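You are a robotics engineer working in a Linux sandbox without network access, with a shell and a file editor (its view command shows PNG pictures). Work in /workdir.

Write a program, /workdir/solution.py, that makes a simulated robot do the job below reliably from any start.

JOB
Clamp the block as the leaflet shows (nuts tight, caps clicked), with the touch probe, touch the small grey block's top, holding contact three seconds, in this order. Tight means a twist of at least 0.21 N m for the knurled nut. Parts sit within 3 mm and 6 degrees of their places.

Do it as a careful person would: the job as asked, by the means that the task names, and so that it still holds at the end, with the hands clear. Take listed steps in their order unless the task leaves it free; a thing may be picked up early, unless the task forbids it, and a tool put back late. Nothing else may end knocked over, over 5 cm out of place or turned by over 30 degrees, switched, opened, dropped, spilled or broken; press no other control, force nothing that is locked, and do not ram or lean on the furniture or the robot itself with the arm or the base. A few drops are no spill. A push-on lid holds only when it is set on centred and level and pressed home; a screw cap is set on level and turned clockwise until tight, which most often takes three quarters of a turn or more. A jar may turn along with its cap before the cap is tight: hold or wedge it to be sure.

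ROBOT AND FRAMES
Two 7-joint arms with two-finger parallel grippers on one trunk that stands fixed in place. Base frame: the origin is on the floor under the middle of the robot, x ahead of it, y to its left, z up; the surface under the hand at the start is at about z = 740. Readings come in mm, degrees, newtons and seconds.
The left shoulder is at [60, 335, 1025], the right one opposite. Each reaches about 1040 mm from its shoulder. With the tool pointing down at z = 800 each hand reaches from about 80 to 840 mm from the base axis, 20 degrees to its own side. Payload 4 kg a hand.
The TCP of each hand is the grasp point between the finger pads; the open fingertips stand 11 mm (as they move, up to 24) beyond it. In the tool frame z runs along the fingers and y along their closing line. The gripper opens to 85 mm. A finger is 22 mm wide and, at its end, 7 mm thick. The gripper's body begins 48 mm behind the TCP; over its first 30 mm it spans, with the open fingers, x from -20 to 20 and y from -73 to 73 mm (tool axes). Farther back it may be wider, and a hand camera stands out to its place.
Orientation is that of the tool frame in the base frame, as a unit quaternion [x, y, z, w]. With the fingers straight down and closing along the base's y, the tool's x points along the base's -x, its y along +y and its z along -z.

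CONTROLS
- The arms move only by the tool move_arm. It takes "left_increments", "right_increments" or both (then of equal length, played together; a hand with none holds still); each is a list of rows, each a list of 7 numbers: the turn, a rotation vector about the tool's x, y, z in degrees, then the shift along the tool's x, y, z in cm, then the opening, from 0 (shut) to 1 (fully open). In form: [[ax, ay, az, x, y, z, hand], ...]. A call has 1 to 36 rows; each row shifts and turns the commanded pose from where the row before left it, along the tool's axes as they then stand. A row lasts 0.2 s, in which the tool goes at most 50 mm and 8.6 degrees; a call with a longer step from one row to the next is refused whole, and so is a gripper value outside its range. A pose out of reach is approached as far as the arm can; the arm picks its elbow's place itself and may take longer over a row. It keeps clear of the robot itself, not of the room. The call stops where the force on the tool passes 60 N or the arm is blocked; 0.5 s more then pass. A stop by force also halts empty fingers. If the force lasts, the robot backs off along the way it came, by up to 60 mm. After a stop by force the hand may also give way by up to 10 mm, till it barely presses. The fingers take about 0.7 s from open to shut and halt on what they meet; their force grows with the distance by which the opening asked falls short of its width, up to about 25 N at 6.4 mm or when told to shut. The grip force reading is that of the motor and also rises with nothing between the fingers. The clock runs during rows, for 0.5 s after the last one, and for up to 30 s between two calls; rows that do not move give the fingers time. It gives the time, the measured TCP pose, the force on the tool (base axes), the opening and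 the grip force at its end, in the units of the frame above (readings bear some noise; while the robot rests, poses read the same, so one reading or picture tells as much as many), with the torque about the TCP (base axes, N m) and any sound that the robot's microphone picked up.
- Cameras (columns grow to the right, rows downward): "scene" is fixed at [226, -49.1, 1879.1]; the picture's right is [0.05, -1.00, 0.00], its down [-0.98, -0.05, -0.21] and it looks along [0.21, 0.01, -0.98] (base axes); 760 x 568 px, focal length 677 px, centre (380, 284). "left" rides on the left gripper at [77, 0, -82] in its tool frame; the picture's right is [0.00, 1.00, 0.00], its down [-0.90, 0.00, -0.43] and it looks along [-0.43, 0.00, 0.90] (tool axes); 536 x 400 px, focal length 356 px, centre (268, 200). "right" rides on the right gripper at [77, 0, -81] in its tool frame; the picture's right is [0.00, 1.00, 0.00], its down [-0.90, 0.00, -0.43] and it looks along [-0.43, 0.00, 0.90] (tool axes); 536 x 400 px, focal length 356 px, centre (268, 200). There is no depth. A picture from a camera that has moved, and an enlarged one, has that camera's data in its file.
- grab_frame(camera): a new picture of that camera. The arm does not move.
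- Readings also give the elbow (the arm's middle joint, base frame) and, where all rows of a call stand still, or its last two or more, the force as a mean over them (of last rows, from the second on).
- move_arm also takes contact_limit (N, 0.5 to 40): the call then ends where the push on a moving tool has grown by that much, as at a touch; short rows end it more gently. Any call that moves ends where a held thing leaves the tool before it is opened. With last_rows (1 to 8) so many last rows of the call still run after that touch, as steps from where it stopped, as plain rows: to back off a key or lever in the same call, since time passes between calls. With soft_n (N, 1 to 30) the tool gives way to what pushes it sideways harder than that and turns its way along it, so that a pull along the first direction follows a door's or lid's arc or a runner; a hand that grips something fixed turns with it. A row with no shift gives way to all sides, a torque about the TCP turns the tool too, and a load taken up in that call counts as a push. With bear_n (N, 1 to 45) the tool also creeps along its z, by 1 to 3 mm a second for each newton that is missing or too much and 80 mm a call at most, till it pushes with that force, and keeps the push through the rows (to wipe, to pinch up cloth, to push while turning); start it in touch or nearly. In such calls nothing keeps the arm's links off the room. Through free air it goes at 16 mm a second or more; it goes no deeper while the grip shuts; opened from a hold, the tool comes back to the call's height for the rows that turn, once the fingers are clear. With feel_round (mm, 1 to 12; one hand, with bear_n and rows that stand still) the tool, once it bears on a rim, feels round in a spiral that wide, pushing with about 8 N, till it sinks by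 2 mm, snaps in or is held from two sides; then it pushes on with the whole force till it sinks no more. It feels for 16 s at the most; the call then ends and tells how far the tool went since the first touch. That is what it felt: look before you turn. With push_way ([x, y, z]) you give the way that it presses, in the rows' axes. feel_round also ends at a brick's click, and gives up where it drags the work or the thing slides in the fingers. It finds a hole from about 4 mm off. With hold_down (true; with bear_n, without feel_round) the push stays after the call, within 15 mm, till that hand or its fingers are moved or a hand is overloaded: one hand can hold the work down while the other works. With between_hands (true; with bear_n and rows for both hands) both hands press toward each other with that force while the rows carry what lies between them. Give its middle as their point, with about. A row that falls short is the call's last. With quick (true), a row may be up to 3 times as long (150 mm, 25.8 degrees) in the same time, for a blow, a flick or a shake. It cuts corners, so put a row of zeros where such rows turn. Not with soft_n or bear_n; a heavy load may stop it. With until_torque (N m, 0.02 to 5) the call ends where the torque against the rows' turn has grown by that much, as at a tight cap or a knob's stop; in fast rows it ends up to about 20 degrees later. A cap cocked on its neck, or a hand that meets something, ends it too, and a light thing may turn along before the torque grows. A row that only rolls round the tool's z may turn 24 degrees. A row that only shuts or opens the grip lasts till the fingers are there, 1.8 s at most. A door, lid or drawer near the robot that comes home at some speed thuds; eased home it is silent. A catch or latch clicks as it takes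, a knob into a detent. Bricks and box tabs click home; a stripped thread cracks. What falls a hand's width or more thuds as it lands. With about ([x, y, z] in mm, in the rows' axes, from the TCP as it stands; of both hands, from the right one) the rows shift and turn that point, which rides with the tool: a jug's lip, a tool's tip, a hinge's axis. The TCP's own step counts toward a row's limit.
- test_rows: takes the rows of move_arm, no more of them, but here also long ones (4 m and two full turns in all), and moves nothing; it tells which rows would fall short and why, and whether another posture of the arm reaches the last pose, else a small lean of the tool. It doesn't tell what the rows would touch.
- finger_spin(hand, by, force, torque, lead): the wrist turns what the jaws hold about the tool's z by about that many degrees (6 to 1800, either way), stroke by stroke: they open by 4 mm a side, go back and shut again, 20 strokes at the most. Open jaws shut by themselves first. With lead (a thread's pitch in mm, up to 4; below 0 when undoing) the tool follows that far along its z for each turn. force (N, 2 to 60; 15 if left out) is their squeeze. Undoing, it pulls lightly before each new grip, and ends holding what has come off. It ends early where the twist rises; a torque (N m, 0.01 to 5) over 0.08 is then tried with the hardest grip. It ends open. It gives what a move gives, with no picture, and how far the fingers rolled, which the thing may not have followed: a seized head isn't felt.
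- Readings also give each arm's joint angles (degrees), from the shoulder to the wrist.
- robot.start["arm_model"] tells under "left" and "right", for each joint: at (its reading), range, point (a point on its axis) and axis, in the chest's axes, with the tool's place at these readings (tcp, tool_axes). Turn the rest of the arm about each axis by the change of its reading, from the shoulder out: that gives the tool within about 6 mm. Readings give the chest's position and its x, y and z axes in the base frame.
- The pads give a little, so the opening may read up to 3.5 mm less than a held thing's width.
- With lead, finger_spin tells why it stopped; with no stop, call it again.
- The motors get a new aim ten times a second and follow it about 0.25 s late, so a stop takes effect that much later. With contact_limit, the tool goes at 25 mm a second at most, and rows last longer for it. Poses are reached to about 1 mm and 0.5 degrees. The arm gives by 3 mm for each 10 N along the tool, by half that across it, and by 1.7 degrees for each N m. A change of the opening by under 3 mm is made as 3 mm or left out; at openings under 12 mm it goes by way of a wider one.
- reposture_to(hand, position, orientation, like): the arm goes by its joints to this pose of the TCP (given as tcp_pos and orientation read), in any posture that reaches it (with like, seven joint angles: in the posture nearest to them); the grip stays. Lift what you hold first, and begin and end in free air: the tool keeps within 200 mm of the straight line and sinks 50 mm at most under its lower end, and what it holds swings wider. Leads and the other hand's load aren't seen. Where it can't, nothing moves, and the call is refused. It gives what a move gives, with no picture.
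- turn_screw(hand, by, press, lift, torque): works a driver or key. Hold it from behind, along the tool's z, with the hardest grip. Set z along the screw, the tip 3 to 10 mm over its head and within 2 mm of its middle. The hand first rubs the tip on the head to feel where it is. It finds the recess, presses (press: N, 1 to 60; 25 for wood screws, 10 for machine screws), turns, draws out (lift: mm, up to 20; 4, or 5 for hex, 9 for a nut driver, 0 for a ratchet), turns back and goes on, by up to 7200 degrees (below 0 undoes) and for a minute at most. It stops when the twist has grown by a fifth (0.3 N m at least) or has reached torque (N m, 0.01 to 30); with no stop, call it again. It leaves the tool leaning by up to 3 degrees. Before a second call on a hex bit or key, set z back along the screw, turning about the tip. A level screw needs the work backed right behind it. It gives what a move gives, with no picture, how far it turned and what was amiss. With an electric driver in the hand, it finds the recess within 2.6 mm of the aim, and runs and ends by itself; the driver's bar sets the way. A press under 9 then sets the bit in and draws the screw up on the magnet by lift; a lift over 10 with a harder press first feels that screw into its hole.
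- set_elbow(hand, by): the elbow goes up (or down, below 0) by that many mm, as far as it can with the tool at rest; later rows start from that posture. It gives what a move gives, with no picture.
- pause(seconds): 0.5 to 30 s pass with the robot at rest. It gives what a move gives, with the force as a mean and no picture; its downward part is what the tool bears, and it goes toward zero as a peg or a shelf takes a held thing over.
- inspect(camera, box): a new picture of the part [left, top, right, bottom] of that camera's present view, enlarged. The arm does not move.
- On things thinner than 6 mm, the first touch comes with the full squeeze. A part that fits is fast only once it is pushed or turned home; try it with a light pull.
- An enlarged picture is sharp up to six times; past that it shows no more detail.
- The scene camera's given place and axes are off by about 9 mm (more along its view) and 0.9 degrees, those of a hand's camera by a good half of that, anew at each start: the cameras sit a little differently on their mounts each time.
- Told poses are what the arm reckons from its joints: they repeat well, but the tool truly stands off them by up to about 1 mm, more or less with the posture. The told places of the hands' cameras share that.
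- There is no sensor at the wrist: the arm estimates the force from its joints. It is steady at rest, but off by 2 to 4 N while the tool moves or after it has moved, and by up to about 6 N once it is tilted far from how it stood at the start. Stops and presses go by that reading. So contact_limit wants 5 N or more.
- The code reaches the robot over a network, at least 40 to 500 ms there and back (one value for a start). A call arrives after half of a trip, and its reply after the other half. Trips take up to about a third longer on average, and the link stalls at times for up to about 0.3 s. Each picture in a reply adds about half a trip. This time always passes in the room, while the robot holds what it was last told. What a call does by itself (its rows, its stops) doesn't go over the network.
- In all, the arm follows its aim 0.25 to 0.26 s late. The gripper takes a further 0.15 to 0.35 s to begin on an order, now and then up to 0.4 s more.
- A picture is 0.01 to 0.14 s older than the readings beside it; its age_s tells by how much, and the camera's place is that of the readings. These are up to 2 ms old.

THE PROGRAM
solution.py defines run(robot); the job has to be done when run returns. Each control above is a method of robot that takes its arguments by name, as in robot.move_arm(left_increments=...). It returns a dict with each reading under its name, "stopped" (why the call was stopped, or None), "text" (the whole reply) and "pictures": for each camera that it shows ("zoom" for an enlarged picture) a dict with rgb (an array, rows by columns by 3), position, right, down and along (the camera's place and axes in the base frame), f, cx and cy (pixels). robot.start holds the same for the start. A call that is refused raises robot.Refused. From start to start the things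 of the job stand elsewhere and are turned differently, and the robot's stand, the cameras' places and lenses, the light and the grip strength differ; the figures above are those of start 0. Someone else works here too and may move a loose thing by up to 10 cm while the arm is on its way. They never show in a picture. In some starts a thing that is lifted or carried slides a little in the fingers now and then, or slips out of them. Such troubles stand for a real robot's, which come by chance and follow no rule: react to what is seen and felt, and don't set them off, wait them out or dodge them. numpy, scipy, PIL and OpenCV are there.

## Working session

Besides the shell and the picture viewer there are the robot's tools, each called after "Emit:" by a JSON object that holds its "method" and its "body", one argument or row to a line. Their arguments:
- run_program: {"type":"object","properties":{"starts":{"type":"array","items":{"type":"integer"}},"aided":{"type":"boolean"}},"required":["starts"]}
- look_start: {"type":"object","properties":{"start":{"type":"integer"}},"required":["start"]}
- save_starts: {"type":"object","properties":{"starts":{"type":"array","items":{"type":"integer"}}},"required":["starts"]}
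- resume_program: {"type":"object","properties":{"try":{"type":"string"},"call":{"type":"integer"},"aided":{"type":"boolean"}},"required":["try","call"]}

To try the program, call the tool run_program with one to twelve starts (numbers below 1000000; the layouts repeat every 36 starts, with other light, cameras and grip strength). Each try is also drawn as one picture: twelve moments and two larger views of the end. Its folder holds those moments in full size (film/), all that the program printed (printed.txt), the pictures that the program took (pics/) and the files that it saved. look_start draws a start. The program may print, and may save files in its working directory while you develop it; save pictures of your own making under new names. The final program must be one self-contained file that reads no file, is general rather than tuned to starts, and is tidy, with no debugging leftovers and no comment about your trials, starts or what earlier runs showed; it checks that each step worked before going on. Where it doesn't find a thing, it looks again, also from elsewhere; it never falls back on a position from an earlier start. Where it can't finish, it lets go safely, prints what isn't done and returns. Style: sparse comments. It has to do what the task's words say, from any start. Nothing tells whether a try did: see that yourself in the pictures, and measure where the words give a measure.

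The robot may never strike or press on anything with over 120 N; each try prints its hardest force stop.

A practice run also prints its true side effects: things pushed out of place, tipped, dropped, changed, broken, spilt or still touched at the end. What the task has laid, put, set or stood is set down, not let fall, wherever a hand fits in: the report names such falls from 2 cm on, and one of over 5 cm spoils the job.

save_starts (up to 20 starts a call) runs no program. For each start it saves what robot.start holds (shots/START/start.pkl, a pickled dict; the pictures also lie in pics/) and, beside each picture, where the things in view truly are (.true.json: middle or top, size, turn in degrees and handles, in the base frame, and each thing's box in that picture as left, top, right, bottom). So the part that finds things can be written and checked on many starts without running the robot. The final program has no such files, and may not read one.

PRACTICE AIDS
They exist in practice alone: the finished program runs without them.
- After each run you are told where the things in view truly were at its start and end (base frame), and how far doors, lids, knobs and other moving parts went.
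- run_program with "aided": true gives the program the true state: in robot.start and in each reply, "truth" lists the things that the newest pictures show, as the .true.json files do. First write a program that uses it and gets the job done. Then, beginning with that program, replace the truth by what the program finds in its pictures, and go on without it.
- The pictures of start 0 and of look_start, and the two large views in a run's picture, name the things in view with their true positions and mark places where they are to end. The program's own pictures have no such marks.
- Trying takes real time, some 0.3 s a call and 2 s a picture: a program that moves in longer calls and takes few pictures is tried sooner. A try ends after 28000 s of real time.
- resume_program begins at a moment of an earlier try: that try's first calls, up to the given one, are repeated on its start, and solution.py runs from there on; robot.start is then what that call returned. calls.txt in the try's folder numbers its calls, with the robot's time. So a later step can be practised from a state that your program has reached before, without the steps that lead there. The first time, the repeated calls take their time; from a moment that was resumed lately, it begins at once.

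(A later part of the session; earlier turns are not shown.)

```bash
cd /workdir && cat src/i_bench.py src/k_scout.py
```

```text
# ---------------------------------------------------------------- what is on the bench

STOCK = {COPPER: 1, PROBE: 1, BLOCK: 1, STRAP: 2, WASHER: 2, POST: 2, BUSH: 2, CAP: 2, NUT: 2, PIN: 4}
FAMILIES = [("copper", (COPPER,)), ("gold", (PROBE,)), ("grey", (BLOCK,)), ("blue", (STRAP,)), ("steel", (WASHER,)),
            ("red", (POST,)), ("gold", (BUSH, CAP)), ("black", (PIN, NUT))]
FAMILY = {shape: family for _, family in FAMILIES for shape in family}
COLOUR = {family: colour for colour, family in FAMILIES}
SURE = {BLOCK: 1.0, PROBE: 0.4, COPPER: 0.45, STRAP: 0.5, PIN: 0.5, CAP: 0.6}
BOARD_LEAN = 30.0
BOARD_HEIGHT = 270.0


def vote(views, images, grid, z):
    """The mean of the images over the views that see each cell at height z."""
    total = sum(view.level(image * view.free, grid, z) for view, image in zip(views, images))
    return total / (sum(view.level(view.free, grid, z) for view in views) + 0.3)


def peaks(image, radius, count, least):
    rows, columns = np.nonzero((image >= cv2.dilate(image, disc(radius).astype(np.uint8))) & (image > least))
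    order = np.argsort(-image[rows, columns])[:count]
    return list(zip(rows[order], columns[order]))


class Bench:
    """The fixture plate, the furniture, the parts that are built in and the loose ones, as the pictures show them.

    Once it is thorough, it reckons with parts that have fallen any way up.
    """

    def __init__(self, plate, views):
        self.plate = plate
        centre = plate[:2, 3]
        halves = [view.halved() for view in views]
        self.front = find_front(halves, plate)
        self.area = Grid((self.front, centre[1] - 400), centre + (330, 440), 3.0)
        self.wide_area = Grid((self.front, centre[1] - 580), centre + (440, 620), 3.0)
        self.furniture = [Thing(PLATE, plate)] + [Thing(STUD, plate @ pose((0, 2 * PITCH * way, 0))) for way in (1, -1)]
        self.boards = find_boards(halves, plate)
        self.clutter = Relief([], Grid(self.wide_area.low - (0, 60), centre + (480, 680), 4.0))
        self.parts, self.built, self.leads, self.thorough = [], [], [], False
        self.find_furniture([view.without(self.boards) for view in views])
        self.sort_out(views, self.area)

    def sort_out(self, views, area):
        """Looks through views of the whole bench for the parts that are missing."""
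        for view in views:
            self.mark_furniture(view)
        strike(views, self.boards + self.parts + [thing for thing in self.furniture if thing.shape is CAN])
        self.leads = []
        self.recognise(views, area, {shape: self.lacks(shape) for shape in STOCK})

    @property
    def hub(self):
        """The place on the bench that both hands reach best."""
        return np.array([self.plate[0, 3] - 170, self.plate[1, 3] / 2, BENCH_Z])

    def lacks(self, shape):
        return STOCK[shape] - sum(thing.shape is shape for thing in self.parts + self.built)

    def around(self, point, distance, but=()):
        """The things that come within about that distance of point, seen from above."""
        return [thing for thing in self.furniture + self.built + self.parts + self.boards if thing not in but
                and np.linalg.norm((thing.middle - point)[:2]) < distance + thing.shape.radius]

    def relief(self, point, reach, step, but=()):
        grid = Grid(point[:2] - reach, point[:2] + reach, step)
        relief = Relief(self.around(point, 1.2 * reach, but), grid)
        relief.heights = np.maximum(relief.heights, self.clutter.at(grid.points(0)))
        return relief

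    def ground(self, point, but=()):
        """What a thing near point can rest on."""
        things = [thing for thing in self.around(point, 100, but) if thing.shape not in (STUD, PEG)]
        ground = Relief([thing for thing in things if thing in self.furniture],
                        Grid(point[:2] - 120, point[:2] + 120, 1.0))
        ground.drill(self.holes())
        for thing in things:
            for piece in thing.shape.solids if thing not in self.furniture else []:
                ground.add(piece, thing.pose)
        return ground.widened(-2)

    def free_spots(self, part):
        """Two places on the bare bench with room for a part and a hand, near the middle."""
        relief = self.relief(self.hub, 400, 5.0, [part])
        points = relief.grid.points(BENCH_Z)
        bare = ((relief.heights < BENCH_Z + 1) & (points[..., 0] > max(self.front + 25, 270))
                & (np.abs(points[..., 1] - self.plate[1, 3]) < 350))
        room = 5 * ndimage.distance_transform_edt(np.pad(bare, 1))[1:-1, 1:-1] - part.shape.radius
        worth = np.where(room > 6, 100 + np.minimum(room, 60) - 0.15 * np.linalg.norm(points - self.hub, axis=2), 0)
        return [relief.grid.place(cell) for cell in peaks(worth.astype(np.float32), 10, 2, 0)]

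    def find_clutter(self, views):
        """Whatever else stands about, as high as no picture shows the bare bench through it."""
        views = [view.halved() for view in views]
        strike(views, self.furniture + self.parts + self.built, 2)
        grid = self.clutter.grid
        standing = grid.points(0)[..., 0] > self.front + 15
        self.clutter.heights[:] = BENCH_Z
        for z in BENCH_Z + np.arange(3, 105, 9):
            seen = sum(view.level(view.free, grid, z) for view in views)
            bare = sum(view.level(view.likeness("floor") * view.free, grid, z) for view in views)
            standing = ndimage.binary_opening(standing & (seen > 0.9) & (bare < 0.6), disc(3))
            self.clutter.heights[standing] = z + 9

    def find_furniture(self, views):
        """The racks, the probe's holder and the can, each by its size among the grey things beside the plate.

        The copper plate, which hides much of its rack, counts as grey.
        """
        self.recognise(views, self.area, {COPPER: 1})
        covers, self.parts = self.parts, []
        small = [view.halved() for view in views]
        for shape, size, level in ((RACK, (176, 172), 8), (RAILS, (144, 128), 8),
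                                   (HOLDER, (50, 50), 8), (CAN, (52, 52), 96)):
            images = [view.likeness("grey") * ~view.outline(self.furniture, 1) for view in small]
            grey = vote(small, images, self.area, BENCH_Z + level)
            for part in covers:
                cv2.fillConvexPoly(grey, cv2.convexHull(self.area.cell(part.corners)[:, ::-1].astype(np.int32)), 0.7)
            cells = np.round(np.array(size[::-1]) / self.area.step).astype(int)
            turns = [self.plate[:3, :3] @ turn(Z, 90 * k) for k in range(4 // shape.turns if shape.turns else 1)]
            fits = []
            for cell in peaks(1.6 * cv2.blur(grey, cells) - cv2.blur(grey, cells + 12), 8, 6, 0.1):
                point = np.r_[self.area.place(cell), BENCH_Z + shape.middle[2]]
                chosen = best_views(views, point, 0.6 * shape.radius, 4)
                if chosen and all(fit.match < 0.45 for fit in fits):
                    thing = scan(shape, chosen, point, turns, (24, 24, 0), 3.0)[0]
                    thing = refine(thing, chosen, reaches=(4, 3, 2), slack=(20, 20, 0, 0, 0, 10))
                    fits.append(judge(thing, [Witness(view, shape, thing.middle, 2) for view in chosen]))
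            for thing in sorted((fit for fit in fits if fit.match > 0.15), key=lambda fit: fit.match)[-1:]:
                self.furniture.append(thing)
                if shape is RACK:
                    self.furniture += [Thing(PEG, thing.pose @ pose(np.add(at, 18 * Z))) for at in RACK_PEGS]
                    self.furniture += [Thing(BOSS, thing.pose @ pose(np.add(at, 18 * Z))) for at in RACK_PEGS[:2]]

    def holes(self):
        racks = [thing.pose for thing in self.furniture if thing.shape is RACK]
        return ([self.plate @ pose(at) for at in HOLES]
                + [rack @ pose(np.add(at, 18 * Z)) for rack in racks for at in RACK_HOLES])

    def mark_furniture(self, view):
        dark = [Thing(HOLE, where) for where in self.holes()]
        dark += [thing for thing in self.furniture if thing.shape is HOLDER]
        light = np.log(cv2.blur(view.light, (3, 3)) + 4) - float(view.mat.mean())
        grey = self.furniture + [thing for thing in self.built if thing.shape is BLOCK]
        view.plain = np.maximum(view.outline(grey, 1) * ramp(light, -0.55, -0.35), view.outline(dark, 1))

    def blobs(self, shape, colour, views, grid):
        """Places where a colour shows in a patch of about the shape's size, with their strength; lines count less."""
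        images = [np.maximum(view.evidence(colour), 0) * view.behind(self.front + 3) for view in views]
        if colour == "steel":
            images = [image * ~view.outline(self.furniture[:1] + self.built, 1) for view, image in zip(views, images)]
        size = {COPPER: 14, BLOCK: 14, STRAP: 6, PROBE: 7}.get(shape, 4) / grid.step
        heights, worth = BENCH_Z + np.array([7, 14, 21, 28, 35] + [42, 49] * (shape is PROBE or bool(self.built))), []
        for z in heights:
            votes = vote(views, images, grid, z)
            if shape not in (COPPER, BLOCK, STRAP):
                lines = [cv2.morphologyEx(votes, cv2.MORPH_OPEN, np.ones(box, np.uint8)) for box in ((1, 23), (23, 1))]
                votes -= 0.6 * np.maximum(*lines)
            worth.append(cv2.GaussianBlur(votes, (0, 0), size) - 0.6 * cv2.GaussianBlur(votes, (0, 0), 3 * size))
        best, level = np.max(worth, 0), np.argmax(worth, 0)
        return [(np.r_[grid.place(cell), heights[level[cell]]], best[cell])
                for cell in peaks(best, max(2 * size, 3), 6 if shape.turns else 50, 0.04)]

    def scan_over(self, shape, views, point, ways, spread, step):
        """A scan of the places near point where the shape is neither sunk in something nor in mid-air."""
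        low, high = self.ground(point), self.relief(point, 120, 3.0).widened(shape.radius / 2)
        return scan(shape, views, point, ways, spread, step,
                    lambda at: (at[:, 2] > low.at(at) - 1) & (at[:, 2] < high.at(at) + 0.8 * shape.radius + 3))

    def tiles(self, size):
        """Points on the plate and the racks, no more than size apart."""
        for top in [thing for thing in self.furniture if thing.shape in (PLATE, RACK, RAILS)]:
            half = top.shape.pieces[0].corners.max(0)
            steps = [np.linspace(-end, end, 2 * int(2 * end / size) + 3)[1::2] for end in half[:2] + 20]
            yield from (apply(top.pose, (x, y, half[2] + 16)) for x, y in itertools.product(*steps))

    def outlines(self, shape, views):
        """Places on and beside the furniture where a shape's outline shows, for where its colour does not stand out."""
        ways = attitudes(shape) if self.thorough else [np.eye(3)]
        found = []
        for point in self.tiles(110 if shape.turns else 62):
            chosen = best_views(views, point, 30, 3 if shape.turns else 4)
            if chosen and not shape.turns:
                found += self.scan_over(shape, chosen, point, ways, (30, 30, 48 if self.built else 24), 2.0)[:1]
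            elif chosen and all(fit.match < 0.3 for fit in found):
                found.append(self.fit_tumbled(shape, chosen, point))
        for guess in unlike(likeliest(found), 6, np.inf, shape.radius):
            chosen = best_views(views, guess.middle, 0.6 * shape.radius, 4)
            if chosen:
                fit = self.fit_among([guess], chosen, 1)
                yield fit.middle, 0.05 + 2 * max(fit.match - 0.2, 0)

    def fit_among(self, guesses, views, tries, but=()):
        point, large = guesses[0].middle, guesses[0].shape.turns > 0
        others = self.around(point, 80 if large else 60, but)
        return polish(guesses, views, tries, self.ground(point, but), others, 6.0 if large else 4.0)

    def fit_tumbled(self, shape, views, point):
        """The best fit of a large part near point, whatever way it lies."""
        places = [point + (x, y, 10) for x in (-24, 24) for y in (-24, 24)]
        rough = [guess for place in places
                 for guess in self.scan_over(shape, views, place, tumbles(shape), (25, 25, 35), 5.0)[:60]]
        finer = [scan(shape, views, guess.middle, wobbles(guess.pose[:3, :3], 9), (9, 9, 9), 3.0)[0]
                 for guess in unlike(likeliest(rough), 16, 25, 25)]
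        return likeliest(self.fit_among([guess], views, 1) for guess in likeliest(finer)[:5])[0]

    def fit_blob(self, shapes, views, point):
        """The best fit to a blob; of a small part, only as it stands upright."""
        chosen = best_views(views, point, 30 if shapes[0].turns else 12, 3 if shapes[0].turns else 4)
        if not chosen:
            return None
        if shapes[0].turns:
            rough = sketch(shapes[0], chosen, point)
            return self.fit_near(rough, best_views(views, rough.middle, 30, 5) or chosen)
        guesses = [scan(shape, chosen, point, [np.eye(3)], (6, 6, 8), 2.0)[0] for shape in shapes]
        fits = [self.fit_among([guess], chosen, 1) for guess in guesses if guess.score > 1.5 * guess.shape.radius]
        return max(fits, key=lambda thing: thing.score, default=None)

    def fit_near(self, guess, views):
        """The best fit of a large part that lies about as guessed, or end for end."""
        shape, axis = guess.shape, 2 if guess.shape is PROBE else 0
        ways = [rot for rot in attitudes(shape) if abs(rot[:2, axis] @ unit(guess.pose[:2, axis])) > 0.92
                and (shape is not PROBE or rot[:, 2] @ guess.pose[:3, 2] > 0)]
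        guesses = scan(shape, views, guess.middle, ways or [guess.pose[:3, :3]], (9, 9, 9), 3.0)
        return self.fit_among(guesses, views, 2, [guess])

    def fit_large(self, shape, views, point, known):
        fit = self.fit_near(known or sketch(shape, views, point), views)
        fits = [fit, self.fit_among([known], views, 1, [known])] if known else [fit]
        if max(fit.match for fit in fits) < 0.3 + 0.2 * self.thorough or self.thorough and shape is STRAP:
            fits.append(self.fit_tumbled(shape, views, point))
        return likeliest(fits)[0]

    def fit_any_way(self, family, views, point):
        """The best fit of any of some round shapes near point, whatever way it lies."""
        small, fits = [view.around(point, 45, 1.0) for view in views], []
        blobs = self.blobs(family[0], COLOUR[family], small, Grid(point[:2] - 30, point[:2] + 33, 3.0))
        seeds = [seed for seed, _ in blobs if np.linalg.norm(seed - point) > 5
                 and all(part.distance(seed) > 3 for part in self.parts + self.built)]
        for seed in [point] + seeds[:2]:
            if all(fit.match < 0.55 for fit in fits):
                for shape in family:
                    guesses = scan(shape, views, seed, attitudes(shape), (shape.radius / 2, shape.radius / 2, 6), 2.0)
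                    fits.append(self.fit_among(guesses, views, 4))
        return likeliest(fits)[0]

    def candidates(self, colour, family, views, small, area):
        yield from self.blobs(family[0], colour, small, area)
< truncated lines 252-285 >
...pe(attitudes(shape), (-1, 6, 3, 3))[:, ::2]]
        return likeliest(fits)[0]
    level = [rot for rot in attitudes(shape) if rot[2, 2] > 0.999]
    if shape is BLOCK:
        return scan(shape, views, np.r_[point[:2], BENCH_Z + 38], level, (40, 40, 8), 4.0)[0]
    return scan(shape, views, point, level, (28, 28, 4), 4.0)[0]


def find_front(views, plate):
    """The x at which the bench begins."""
    grid = Grid(plate[:2, 3] - (480, 250), plate[:2, 3] + (-150, 250), 3.0)
    bare = vote(views, [view.likeness("floor") for view in views], grid, BENCH_Z).mean(1)
    return grid.place((np.argmax(ndimage.minimum_filter1d(bare, 9) > 0.45) - 4, 0))[0]


def find_boards(views, plate):
    """The boards that lean back behind the plate, from where their paper begins."""
    grid = Grid(plate[:2, 3] + (100, -700), plate[:2, 3] + (420, 750), 3.0)
    paper = vote(views, [view.likeness("paper") for view in views], grid, BENCH_Z) > 0.35
    paper = cv2.morphologyEx(paper.astype(np.uint8), cv2.MORPH_CLOSE, disc(2).astype(np.uint8))
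    labels, count = ndimage.label(paper)
    boards = []
    for label in range(1, count + 1):
        mask = labels == label
        columns = np.nonzero(mask.any(0))[0]
        if mask.sum() * grid.step ** 2 < 4000 or len(columns) < 20:
            continue
        front = grid.place(np.c_[mask.argmax(0)[columns], columns])
        pairs = [(a, b) for a, b in itertools.combinations(front[::4], 2) if abs(b[0] - a[0]) < 0.3 * (b[1] - a[1])]
        edge = max((front[np.abs((front - a) @ unit((b - a)[::-1] * [1, -1])) < 4] for a, b in pairs),
                   key=len, default=front)
        line, ends = np.polyfit(edge[:, 1], edge[:, 0], 1), edge[[0, -1], 1]
        where = pose((np.polyval(line, ends.mean()), ends.mean(), BENCH_Z), turn(Z, -np.degrees(np.arctan(line[0]))))
        depth, half = BOARD_HEIGHT * np.tan(np.radians(BOARD_LEAN)), (ends[1] - ends[0]) / 2 + 8
        side = [(-2, 0), (depth, BOARD_HEIGHT), (depth + 60, BOARD_HEIGHT), (depth + 60, 0)]
        boards.append(Thing(Shape("board", [prism("paper", side, (-half, half))]), where))
    return boards


def overlap(one, other):
    """Whether two things take up the same room."""
    for a, b in ((one, other), (other, one)):
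        points = apply(inverse(b.pose) @ a.pose, 0.8 * a.shape.faces[:, :3] + 0.2 * a.shape.middle)
        if np.mean(b.shape.distance(points) < -1) > 0.08:
            return True
    return False


# ---------------------------------------------------------------- moving about and looking

STATIONS = [(-70, 70, 400, 0, 5), (-190, 60, 450, 0, 25.5), (0, 0, 280, -75, 25.5), (0, 0, 280, 75, 25.5),
            (0, 0, 280, 0, -12), (70, 40, 400, 0, 0), (180, 110, 410, 0, -10), (180, 330, 410, 0, -10),
            (50, 300, 400, 0, 0), (-70, 300, 400, 0, 10), (-200, 300, 440, 0, 25.5)]
SIGHT_LINES = [turn(Z, yaw) @ turn(Y, lean) @ Z
               for lean, count in ((36, 12), (18, 6)) for yaw in range(0, 360, 360 // count)]
CLOSE_MATCH = {shape: 0.42 for shape in STOCK} | {BLOCK: 0.24, PROBE: 0.3, COPPER: 0.3, STRAP: 0.32}
FAIR_MATCH = {shape: 0.72 * match for shape, match in CLOSE_MATCH.items()}


def hand_points(arm, gap=None):
    """Points on the hand at some opening, or as it is with its load."""
    points = [fingers(round(gap or min(arm.gap, 30))).edges[::3, :3], BODY_POINTS]
    if not gap:
        points.append(fingers(FULL_GAP).corners)
    if not gap and arm.load:
        points.append(apply(arm.load.pose, arm.load.shape.edges[:, :3]))
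    return np.concatenate(points)


class Scout:
    """Both arms, one at work at a time, and what their cameras find."""

    def __init__(self, robot):
        self.arms = [Arm(robot, side) for side in SIDES]
        self.busy, self.bench, self.stale = None, None, False
        self.rounds, self.duds = 0, []

    def detour(self):
        """A shift that makes each round of the bench look from other places."""
        self.rounds += 1
        return 45 * (self.rounds > 1) * turn(Z, 137 * self.rounds) @ X

    def sky(self):
        """The lowest height for a hand on its way."""
        centre = np.array([550.0, 0, 0])
        sky = self.bench.relief(centre, 800, 8.0).widened(12) if self.bench else Relief([], Grid((0, 0), (1, 1), 1.0))
        sky.heights = np.maximum(sky.heights + 8, TRAVEL_Z)
        return sky

    def airway(self, arm, target):
        """Poses from over the hand to over target that keep above everything."""
        start, sky, points = arm.aim, self.sky(), hand_points(arm)
        first, last = arm.angles(), arm.chain.angles(target)[0]
        shares = np.linspace(0, 1, 2 + int(max(apart(start, target)[0] / 42, np.abs(last - first).max() / 7.5)))
        tools = np.array([pose(blend(start, target, share)[:3, 3], rot)
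                          for share, rot in zip(shares, arm.chain.turning(first, last, shares))])
        ways = []
        for pull in (0, 100, 200):
            way = tools.copy()
            way[:, 0, 3] -= pull * np.sin(np.pi * shares)
            heights = way[:, 2, 3] - np.minimum(sky.above(placed(way, points)), 0)
            way[:, 2, 3] = heights
            way[1:-1, 2, 3] = ndimage.maximum_filter1d(heights, 3)[1:-1]
            ways.append((pull / 2 + way[:, 2, 3].max() + 100 * np.sum(arm.chain.angles(way)[:, 2] < 8), way))
        return min(ways, key=lambda entry: entry[0])[1]

    def rise(self, arm):
        """Straight up to where the hand is free."""
        lack = -self.sky().above(apply(arm.aim, hand_points(arm)))
        if lack > 3:
            self.go(arm, shifted(arm.aim, lack * Z), step=25)

    def go(self, arm, *targets, **options):
        stopped = arm.glide(*targets, **options)
        if stopped:
            raise Mishap(f"the {arm.side} arm was stopped: {stopped}")

    def travel(self, arm, target, gap=None):
        """To target if that is in free air, else to over it."""
        if self.busy not in (None, arm):
            self.park(self.busy)
        self.busy = arm
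        self.rise(arm)
        way = self.airway(arm, target)
        self.go(arm, *way[1:], step=49, degrees=8.5, gap=gap, rest=1)
        if not arm.on_track():
            note("off track", arm.side, arm.missed, arm.reply["text"].splitlines()[-3:], arm.reply[arm.side + "_joint angles"], arm.chain.joints(way[-1]))  #dev
            self.go(arm, way[-1], rest=1)
        if not arm.on_track():
            self.go(arm, shifted(arm.aim, 60 * Z))
            arm.reposture(shifted(way[-1], 60 * Z))
            self.go(arm, way[-1], rest=1)

    def parking(self, arm):
        return looking(np.array([400, 480 * arm.sign, BENCH_Z]), 420, 0, 20)

    def park(self, arm):
        self.travel(arm, self.parking(arm))
        self.busy = None

    def tour(self, arm, centre):
        """Views of this arm's half of the bench."""
        views = []
        for x, y, distance, yaw, lean in STATIONS:
            tools = [looking(centre + (x - back, arm.sign * (y + back), 0), distance, arm.sign * yaw, lean)
                     for back in (0, 20, 40, 60, 80)]
            for tool in [tool for tool, strain in zip(tools, arm.chain.strain(tools)) if strain < np.inf][:1]:
                self.travel(arm, tool, FULL_GAP)
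                views.append(arm.look())
        return views

    def seek_plate(self, arm, detour):
        for x, y in ((520, 80), (520, -60), (520, 220), (620, 80), (420, 80)):
            tool = looking(detour + (x, y, BENCH_Z), 420)
            if arm.chain.strain(tool) < np.inf:
                self.travel(arm, tool)
                plate, share = find_plate(arm.look())
                if share > 0.72:
                    return plate
        raise Mishap("the fixture plate was not found")

    def survey(self):
        """Finds the plate, corrects both cameras by its holes and takes in the bench."""
        for arm in self.arms:
            arm.reposture(self.parking(arm))
        detour, views = self.detour(), []
        plate = self.seek_plate(self.arms[0], detour)
        for arm in self.arms:
            own = self.tour(arm, plate[:3, 3] + detour)
            fit = calibrate(own, plate)
            if fit is None:
                raise Mishap(f"the {arm.side} camera does not make out the plate's holes")
            plate = plate if views else shifted(fit[1], (plate[2, 3] - fit[1][2, 3]) * Z)
            arm.fix, arm.shift = fit[0], plate[:3, 3] - fit[1][:3, 3]
            arm.mat = np.median([mat_tone(view.rgb) for view in own], 0)
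            views += [arm.adopt(view) for view in own]
        note("plate", plate[:3, 3], heading(plate[:3, 0]), arm.shift)  #dev
        self.bench = Bench(plate, views)
        note("survey", self.bench.parts, self.bench.furniture[3:4] + self.bench.furniture[12:])  #dev
        self.follow_leads()
        for part in [part for part in self.bench.parts if part.shape is COPPER and not part.examined]:
            self.examine(FAMILY[COPPER], part.middle, part)
        self.bench.find_clutter(views)
        return True

    def search(self, wide=False):
        """Looks over the bench again for things that were moved or lost; if wide, also where they may have rolled."""
        bench, detour, views = self.bench, self.detour(), []
        for arm in sorted(self.arms, key=lambda arm: arm is not self.busy):
            views += self.tour(arm, bench.plate[:3, 3] + detour)
        for part in list(bench.parts):
            chosen = best_views(views, part.middle, part.shape.radius, 4)
            witnesses = [Witness(view, part.shape, part.middle, 2) for view in chosen]
            if witnesses and judge(part, witnesses, bench.around(part.middle, 60, [part])).match < 0.2:
                note("gone", part)  #dev
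                bench.parts.remove(part)
        known, bench.thorough = len(bench.parts), True
        bench.sort_out(views, bench.wide_area if wide else bench.area)
        note("leads", bench.parts[known:], [(round(float(l[0]), 2), l[1][0].name[-5:], l[2].round().tolist()) for l in bench.leads[:6]], show=(views, [], bench.plate[:3, 3], 250))  #dev
        for part in bench.parts[known:]:
            self.examine(FAMILY[part.shape], part.middle, part)
        self.follow_leads()
        bench.find_clutter(views)
        self.stale = False
        note("search", bench.parts, {s.name: bench.lacks(s) for s in STOCK if bench.lacks(s)})  #dev

    def follow_leads(self):
        """Examines the likeliest places for what is missing; those that were in vain before count less."""
        bench = self.bench

        def worth(lead):
            return lead[0] - 0.13 * sum(family == lead[1] and np.linalg.norm((lead[2] - dud)[:2]) < 20
                                        for family, dud in self.duds)
        for _, family in FAMILIES:
            tries = 3 + sum(bench.lacks(shape) for shape in family)
            for point in [lead[2] for lead in sorted(bench.leads, key=worth, reverse=True) if lead[1] == family]:
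                missing = sum(bench.lacks(shape) for shape in family) > 0
                if tries and missing and all(part.distance(point) > 4 for part in bench.parts):
                    tries -= 1
                    if not self.examine(family, point):
                        self.duds.append((family, point))

    def vantages(self, point):
        """Tool poses that look at point from several sides, each with its arm, line of sight and worth."""
        relief, sky, found = self.bench.relief(point, 130, 3.0), self.sky(), []
        spots = point + np.r_[9 * circle(6), [[0, 0, 0]]]
        for line in SIGHT_LINES:
            clear = np.mean(relief.above(spots[:, None] + np.arange(14, 130, 3)[:, None] * line) > 0)
            for arm, yaw, distance in itertools.product(self.arms, (-60, -30, 0, 30, 60), (270, 330)):
                camera = downward(heading(point - arm.chain.shoulder) + yaw) @ MOUNT[:3, :3]
                off = to_rotvec(swing(camera[:, 2], -line))
                rot = from_rotvec(off - unit(off) * min(np.linalg.norm(off), 17)) @ camera
                tool = pose(point + distance * line, rot) @ inverse(MOUNT)
                found.append((arm, tool, line, 12 * clear - distance / 100 - line[2] * 10))
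        tools = np.array([entry[1] for entry in found])
        free = sky.above(placed(tools, np.r_[BODY_POINTS, fingers(FULL_GAP).corners])) >= 0
        strains = {arm: arm.chain.strain(tools) for arm in self.arms}
        return [(arm, tool, line, worth - strains[arm][k] / 2) for k, (arm, tool, line, worth) in enumerate(found)
                if free[k] and strains[arm][k] < np.inf]

    def close_views(self, point, radius, count=3):
        choices, views = self.vantages(point), []

        def worth(choice):
            arm, tool, line, merit = choice
            distance, rotation = apart(arm.aim, tool)
            unlike = min([angle(line, view.eye - point) for view in views] + [50])
            return merit + unlike / 4 - max(distance / 225, rotation / 40) - 3 * (arm is not self.busy)
        for _ in range(count if choices else 0):
            arm, tool = max(choices, key=worth)[:2]
            self.travel(arm, tool, FULL_GAP)
            views.append(arm.look(point, radius))
        return views

    def examine(self, family, point, known=None):
        """Looks closely at what lies near point and enters it among the parts; None if it is none of the family."""
        bench, large = self.bench, family[0].turns > 0
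        if known in bench.parts:
            bench.parts.remove(known)
        stale, self.stale = self.stale, self.stale or known is not None
        for _ in range(2):
            views = self.close_views(point, family[0].radius * (1.25 if known else 1.7) if large else 36)
            if not views:
                return None
            for view in views:
                bench.mark_furniture(view)
            thing = (bench.fit_large(family[0], views, point, known) if large
                     else bench.fit_any_way(family, views, point))
            note("examine", point, thing, [round(angle(view.eye - point, Z)) for view in views], show=(views, [thing], point, 80 if large else 32))  #dev
            centred = np.linalg.norm(thing.middle - point) < max(0.6 * thing.shape.radius, 25)
            if centred or thing.match < FAIR_MATCH[thing.shape]:
                break
            point, known = thing.middle, None
        if thing.match < CLOSE_MATCH[thing.shape] or any(overlap(thing, other) for other in bench.built):
            return None
        rivals = [part for part in bench.parts if overlap(thing, part)]
        if any(rival.examined and rival.match > thing.match for rival in rivals):
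            return None
        bench.parts = [part for part in bench.parts if part not in rivals] + [thing]
        thing.examined, self.stale = True, stale
        if known and np.linalg.norm(thing.middle - known.middle) < 0.4 * thing.shape.radius:
            thing.failed = known.failed
        return thing
```

```bash
cd /workdir && sed -n 248,290p src/i_bench.py && cat src/l_hands.py
```

```text
        return likeliest(fits)[0]

    def candidates(self, colour, family, views, small, area):
        yield from self.blobs(family[0], colour, small, area)
        for shape in family:
            if self.lacks(shape) and (shape in (WASHER, NUT) or self.thorough and colour not in HUES):
                yield from self.outlines(shape, views)

    def recognise(self, views, area, wanted):
        """Adds what is surely there of the wanted parts and strikes it from the views; keeps other blobs as leads."""
        halves = [view.halved() for view in views]
        for colour, family in FAMILIES:
            count, known, leads = sum(wanted.get(shape, 0) for shape in family), len(self.parts), []
            if count <= 0:
                continue
            alike = [thing for thing in self.built if COLOUR[FAMILY[thing.shape]] == colour]
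            own, small = ([view.without(alike) for view in group] for group in (views, halves))
            for point, strength in self.candidates(colour, family, own, small, area):
                if all(thing.distance(point) > 4 for thing in self.parts[known:]):
                    thing = self.fit_blob(family, own, point)
                    sure = thing and thing.match > SURE.get(thing.shape, 0.66) and self.lacks(thing.shape) > 0
                    if sure and not any(overlap(thing, other) for other in self.parts + self.built):
                        self.parts.append(thing)
                    else:
                        leads.append((strength + (max(thing.match - 0.2, 0) if thing else 0), family, point))
                if len(self.parts) == known + count:
                    leads = []
                    break
            strike(views + halves, self.parts[known:])
            self.leads += [lead for lead in leads if all(thing.distance(lead[2]) > 4 for thing in self.parts[known:])]
        self.leads.sort(key=lambda lead: -lead[0])


def sketch(shape, views, point):
    """A first guess at a large part from a point in its coloured patch."""
    if shape is PROBE:
        fits = [scan(shape, views, point - 49 * ways[0][:, 2], ways, (4, 4, 8), 4.0)[0]
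                for ways in np.reshape(attitudes(shape), (-1, 6, 3, 3))[:, ::2]]
        return likeliest(fits)[0]
    level = [rot for rot in attitudes(shape) if rot[2, 2] > 0.999]
    if shape is BLOCK:
        return scan(shape, views, np.r_[point[:2], BENCH_Z + 38], level, (40, 40, 8), 4.0)[0]
    return scan(shape, views, point, level, (28, 28, 4), 4.0)[0]


# ---------------------------------------------------------------- handling parts

class Handler(Scout):
    """Takes parts up and sets them down."""

    def doubt(self, arm, part, reason):
        """Backs away from a part that is not as it seemed and looks at it anew."""
        self.rise(arm)
        part.failed.append((arm, arm.now[:3, 1]))
        self.examine(FAMILY[part.shape], part.middle, part)
        raise Mishap(f"{part.shape.name}: {reason}")

    def sight(self, arm, part):
        """The part as the hand's camera sees it from above."""
        view = arm.look(part.middle, part.shape.radius + 12)
        self.bench.mark_furniture(view)
        others = self.bench.around(part.middle, 60, [part])
        seen = refine(part, [view], others, slack=(5, 5, 0, 0, 0, 5 if part.shape.turns or part.tilt > 10 else 0))
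        judge(seen, [Witness(view, part.shape, seen.middle, 2)], others)
        note("sight", seen, seen.middle - part.middle, show=([view], [seen], part.middle, part.shape.radius + 10))  #dev
        if np.linalg.norm(seen.middle - part.middle) > 4 or seen.match < FAIR_MATCH[part.shape]:
            if len(part.failed) < 2:
                self.doubt(arm, part, "not where it was")
            return part
        return seen

    def grasp(self, hop):
        arm, part, grip = hop.arm, hop.start, hop.grip
        self.travel(arm, hop.pick.tool, hop.pick.opening)
        seen = self.sight(arm, part)
        ideal = seen.pose @ inverse(part.pose) @ hop.pick.tool
        tool = shifted(ideal, hop.pick.rise * Z)
        over = max(seen.corners[:, 2].max() - apply(tool, finger_points(grip.width))[:, 2].min(), 0)
        up = Z - tool[2, 1] * tool[:3, 1]
        self.go(arm, shifted(tool, (over + 6) * up / up[2]), step=25, rest=1)
        deeper = 1.2 * min((part.shape is WASHER) + len(part.failed), 3)
        stopped = arm.glide(shifted(tool, -deeper * Z), step=4, contact_limit=9)
        note("down", stopped, arm.now[:3, 3] - tool[:3, 3], arm.force)  #dev
        if stopped and arm.now[2, 3] > tool[2, 3] + 1.5:
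            self.doubt(arm, part, "the fingers met something")
        arm.glide(gap=0)
        note("shut", arm.gap, grip.width, arm.now[:3, 3] - tool[:3, 3], arm.force)  #dev
        if not (grip.width - 4 if grip.firm else EMPTY_GAP) < arm.gap < grip.width + 2:
            arm.glide(gap=hop.pick.opening)
            self.doubt(arm, part, "the fingers did not close on it")
        self.bench.parts.remove(part)
        off = apply(inverse(arm.now), ideal[:3, 3]) * (1, 0, 1)
        arm.load = Thing(part.shape, shifted(inverse(ideal) @ seen.pose, off))

    def pick(self, hop):
        note("hop", hop)  #dev
        self.grasp(hop)
        self.go(hop.arm, shifted(hop.arm.aim, 20 * Z), step=6)

    def check_load(self, arm):
        """Measures how the part sits between the pads, where it may have slid or swung; False if it does not show."""
        shape, axes = arm.load.shape, arm.now[:3, :3]
        held = Thing(shape, arm.now @ arm.load.pose)
        view = arm.look(held.middle, shape.radius + 14)
        fine, rough = (Witness(view, shape, held.middle, 25, step, shaded=True) for step in (0, 1.5))

        def likeliest_pose(poses):
            return max(poses, key=lambda where: rough.verdict(where, ())[0])

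        def fit(where, slack):
            return judge(refine(Thing(shape, where), [view], slack=slack, axes=axes), [fine])
        rolls = range(0, 180, 10) if shape is PROBE else [0]
        where = likeliest_pose(held.pose @ pose(rot=turn(Z, roll)) for roll in rolls)
        seen = fit(where, (1.5, 0.4, 0.7, 0.3, 1.0, 0.3))
        fits = [(seen.score / (1 + 0.15 * ramp(np.linalg.norm((seen.middle - held.middle)[:2]), 1, 3)), seen)]
        pads = apply(arm.now, (fingertip(arm.gap) - 4) * Z)
        for leans in ([0], [-42, -28, -17, -8, 8, 17, 28, 42]):
            slid = fit(likeliest_pose(pose(pads - slide * Z, turn(axes[:, 1], lean)) @ shifted(where, -pads)
                                      for slide in range(22) for lean in leans), (1, 0.4, 4, 0.3, 3, 0.3))
            distance, degrees = apart(slid.pose, seen.pose)
            fits.append((slid.score / (1.12 + distance / 80 + degrees / (80 if shape.turns else 30)), slid))
        best = max(fits, key=lambda entry: entry[0])[1]
        note("load", round(seen.match, 2), round(best.match, 2), (best.middle - held.middle) @ axes, to_rotvec(best.pose[:3, :3] @ held.pose[:3, :3].T) @ axes, arm.gap, show=([view], [best], held.middle, held.shape.radius + 12))  #dev
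        if best.match < FAIR_MATCH[shape]:
            return False
        if shape is PROBE:
            best.pose[:3, :3] = swing(held.pose[:3, 2], best.pose[:3, 2]) @ held.pose[:3, :3]
        arm.load = Thing(shape, inverse(arm.now) @ best.pose)
        if apart(best.pose, held.pose)[1] > 15:
            raise Mishap(f"{shape.name}: has swung in the fingers")
        return True

    def let_go(self, arm, opening):
        arm.load = None
        arm.glide(gap=opening)
        self.go(arm, shifted(arm.aim, 15 * Z), step=6)
        self.rise(arm)

    def set_down(self, hop):
        """Puts the load on the bench, and enters it among the parts as it then lies."""
        arm, part = hop.arm, Thing(hop.start.shape, goal(hop))
        self.travel(arm, hop.place.tool)
        known = hop.grip.firm and self.check_load(arm)
        tool = part.pose @ inverse(arm.load.pose) if known else hop.place.tool
        tool = shifted(tool, max(hop.place.tool[2, 3] + hop.place.rise - tool[2, 3], -0.8) * Z)
        self.go(arm, shifted(tool, (10 if known else 30) * Z), step=25, rest=1)
        stopped = arm.glide(tool, step=1.5, contact_limit=6)
        note("set down", stopped, arm.now[:3, 3] - tool[:3, 3], arm.force)  #dev
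        early = stopped and arm.now[2, 3] > tool[2, 3] + 3
        self.bench.parts.append(part)
        self.let_go(arm, hop.place.opening)
        if not known or early or part.tilt > 10 or hop.place.rise > 2:
            self.examine(FAMILY[part.shape], part.middle, part)

    def drop_off(self, arm):
        """Sets down what the hand still holds, at a free place, as it is held."""
        held = Thing(arm.load.shape, arm.now @ arm.load.pose)
        grip = Grip(inverse(arm.load.pose), round(arm.gap), firm=False)
        holds = [rest.hold(arm, 0) for rest in rests_as_held(self.bench, [arm], held, [grip])]
        place = min(holds, key=lambda hold: hold.cost)
        if place.cost == np.inf:
            spot = self.bench.free_spots(held)[0]
            tool = resting(held.shape, spot, held.pose[:3, :3]).pose @ grip.tool
            rise = max(BENCH_Z + 1 - apply(tool, hand_points(arm, grip.width))[:, 2].min(), 0)
            place = Hold(0, tool, grip.width + 10, rise)
        self.set_down(Hop(0, arm, grip, held, Hold(0, arm.now, 0, 0), None, place))

    def recover(self):
        """Leaves the hand at work empty and in free air, whatever went before."""
        arm = self.busy
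        if arm and arm.load:
            load, arm.load = arm.load, None
            arm.glide(gap=0)
            if arm.gap > EMPTY_GAP:
                arm.load = load
            else:
                self.stale = True
        if arm:
            self.rise(arm)
        if arm and arm.load:
            self.drop_off(arm)

    def drag(self, hop):
        """Slides a part along under the shut fingertips."""
        note("drag", hop)  #dev
        arm, tool = hop.arm, hop.pick.tool
        self.travel(arm, tool, 0)
        self.go(arm, shifted(tool, 10 * Z), step=25, rest=1)
        arm.glide(shifted(tool, -2 * Z), step=1.5, contact_limit=6)
        way = hop.end.middle - hop.start.middle
        arm.glide(arm.aim, arm.aim, shifted(arm.aim, way), step=3, bear_n=6, push_way=arm.down())
        note("dragged", arm.now[:3, 3] - tool[:3, 3], way, arm.force)  #dev
        self.go(arm, shifted(arm.aim, 15 * Z), step=6)
        self.bench.parts.remove(hop.start)
        self.examine(FAMILY[hop.end.shape], hop.end.middle - way / 4, hop.end)

    def move(self, hop):
        if hop.grip.width:
            self.pick(hop)
            self.set_down(hop)
        else:
            self.drag(hop)

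    def covers(self, part):
        """The loose parts that lie over a part."""
        grid = Grid(part.middle[:2] - 80, part.middle[:2] + 80, 1.0)
        return [other for other in self.bench.around(part.middle, part.shape.radius, [part])
                if other in self.bench.parts and other.middle[2] > part.middle[2]
                and Relief([other], grid).widened(-1.5).under(part) < -3]

    def hop_aside(self, part, but=()):
        """The best hop to a free place of the bench, upright if that can be."""
        start = Stance(part, self.bench, self.arms, [part, *but])
        hops = [best_hop(start, rest) for rest in rests(self.bench, self.arms, part)]
        return cheapest(hop._replace(cost=hop.cost + 5 * (hop.end.tilt > 10)) for hop in hops if hop.arm)

    def pinch_aside(self, part):
        ways = list(pinches(part))
        if not ways:
            return NO_HOP
        start = Stance(part, self.bench, self.arms, [part], ways=(ways, part.pose[None]))
        return cheapest(best_hop(start, rest) for rest in rests_as_held(self.bench, self.arms, part, ways))

    def drag_aside(self, part, gain):
        ways = list(presses(part))
        start, *ends = (Stance(thing, self.bench, self.arms, [part], 0.0, ways=(ways, thing.pose[None]))
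                        for thing in [part] + slides(self.bench, part, gain)[:6])
        return next((hop for hop in (best_hop(start, end) for end in ends) if hop.arm), NO_HOP)

    def ways_aside(self, part):
        """Hops that bring a part to a free place or make way for that, the best first."""
        for cover in self.covers(part):
            yield from self.ways_aside(cover)
        if self.covers(part):
            return
        yield self.hop_aside(part)
        near = [other for other in self.bench.around(part.middle, 50, [part])
                if other in self.bench.parts and not self.covers(other)]
        near.sort(key=lambda other: other.distance(part.middle))
        if near and self.hop_aside(part, near).arm:
            yield from map(self.hop_aside, near)
        yield self.pinch_aside(part)
        yield self.drag_aside(part, 2)
        yield from map(self.hop_aside, near)
        yield from map(self.pinch_aside, near)
        yield self.drag_aside(part, -np.inf)

    def put_aside(self, parts):
        """One move toward having one of the parts on a free place of the bench."""
        for part in parts:
            for hop in self.ways_aside(part):
                if hop.arm:
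                    return self.move(hop)
        self.examine(FAMILY[parts[0].shape], parts[0].middle, parts[0])
        raise Mishap(f"{parts[0].shape.name}: no grip fits")

    def loose(self, shape):
        """The loose parts of a shape; looks for them if none is known."""
        for wide in (False, True):
            if not any(part.shape is shape for part in self.bench.parts):
                self.search(wide)
        parts = [part for part in self.bench.parts if part.shape is shape]
        if not parts:
            raise Mishap(f"{shape.name}: not found")
        return parts

    def last_hop(self, parts, end, **options):
        """The hop that brings one of the parts to end; if it takes several, makes the first and returns None."""
        hop = NO_HOP
        for part in sorted((part for part in parts if not self.covers(part)), key=lambda part: part.tilt):
            other = plan(self.bench, self.arms, part, Stance(end, self.bench, self.arms, [part], **options), hop.cost)
            hop = cheapest([hop, other._replace(cost=other.cost + 2 * (other.arm is not self.busy))])
        if hop.end is end:
            return hop
        if hop.arm:
            self.move(hop)
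        else:
            self.put_aside(parts)
        return None
```

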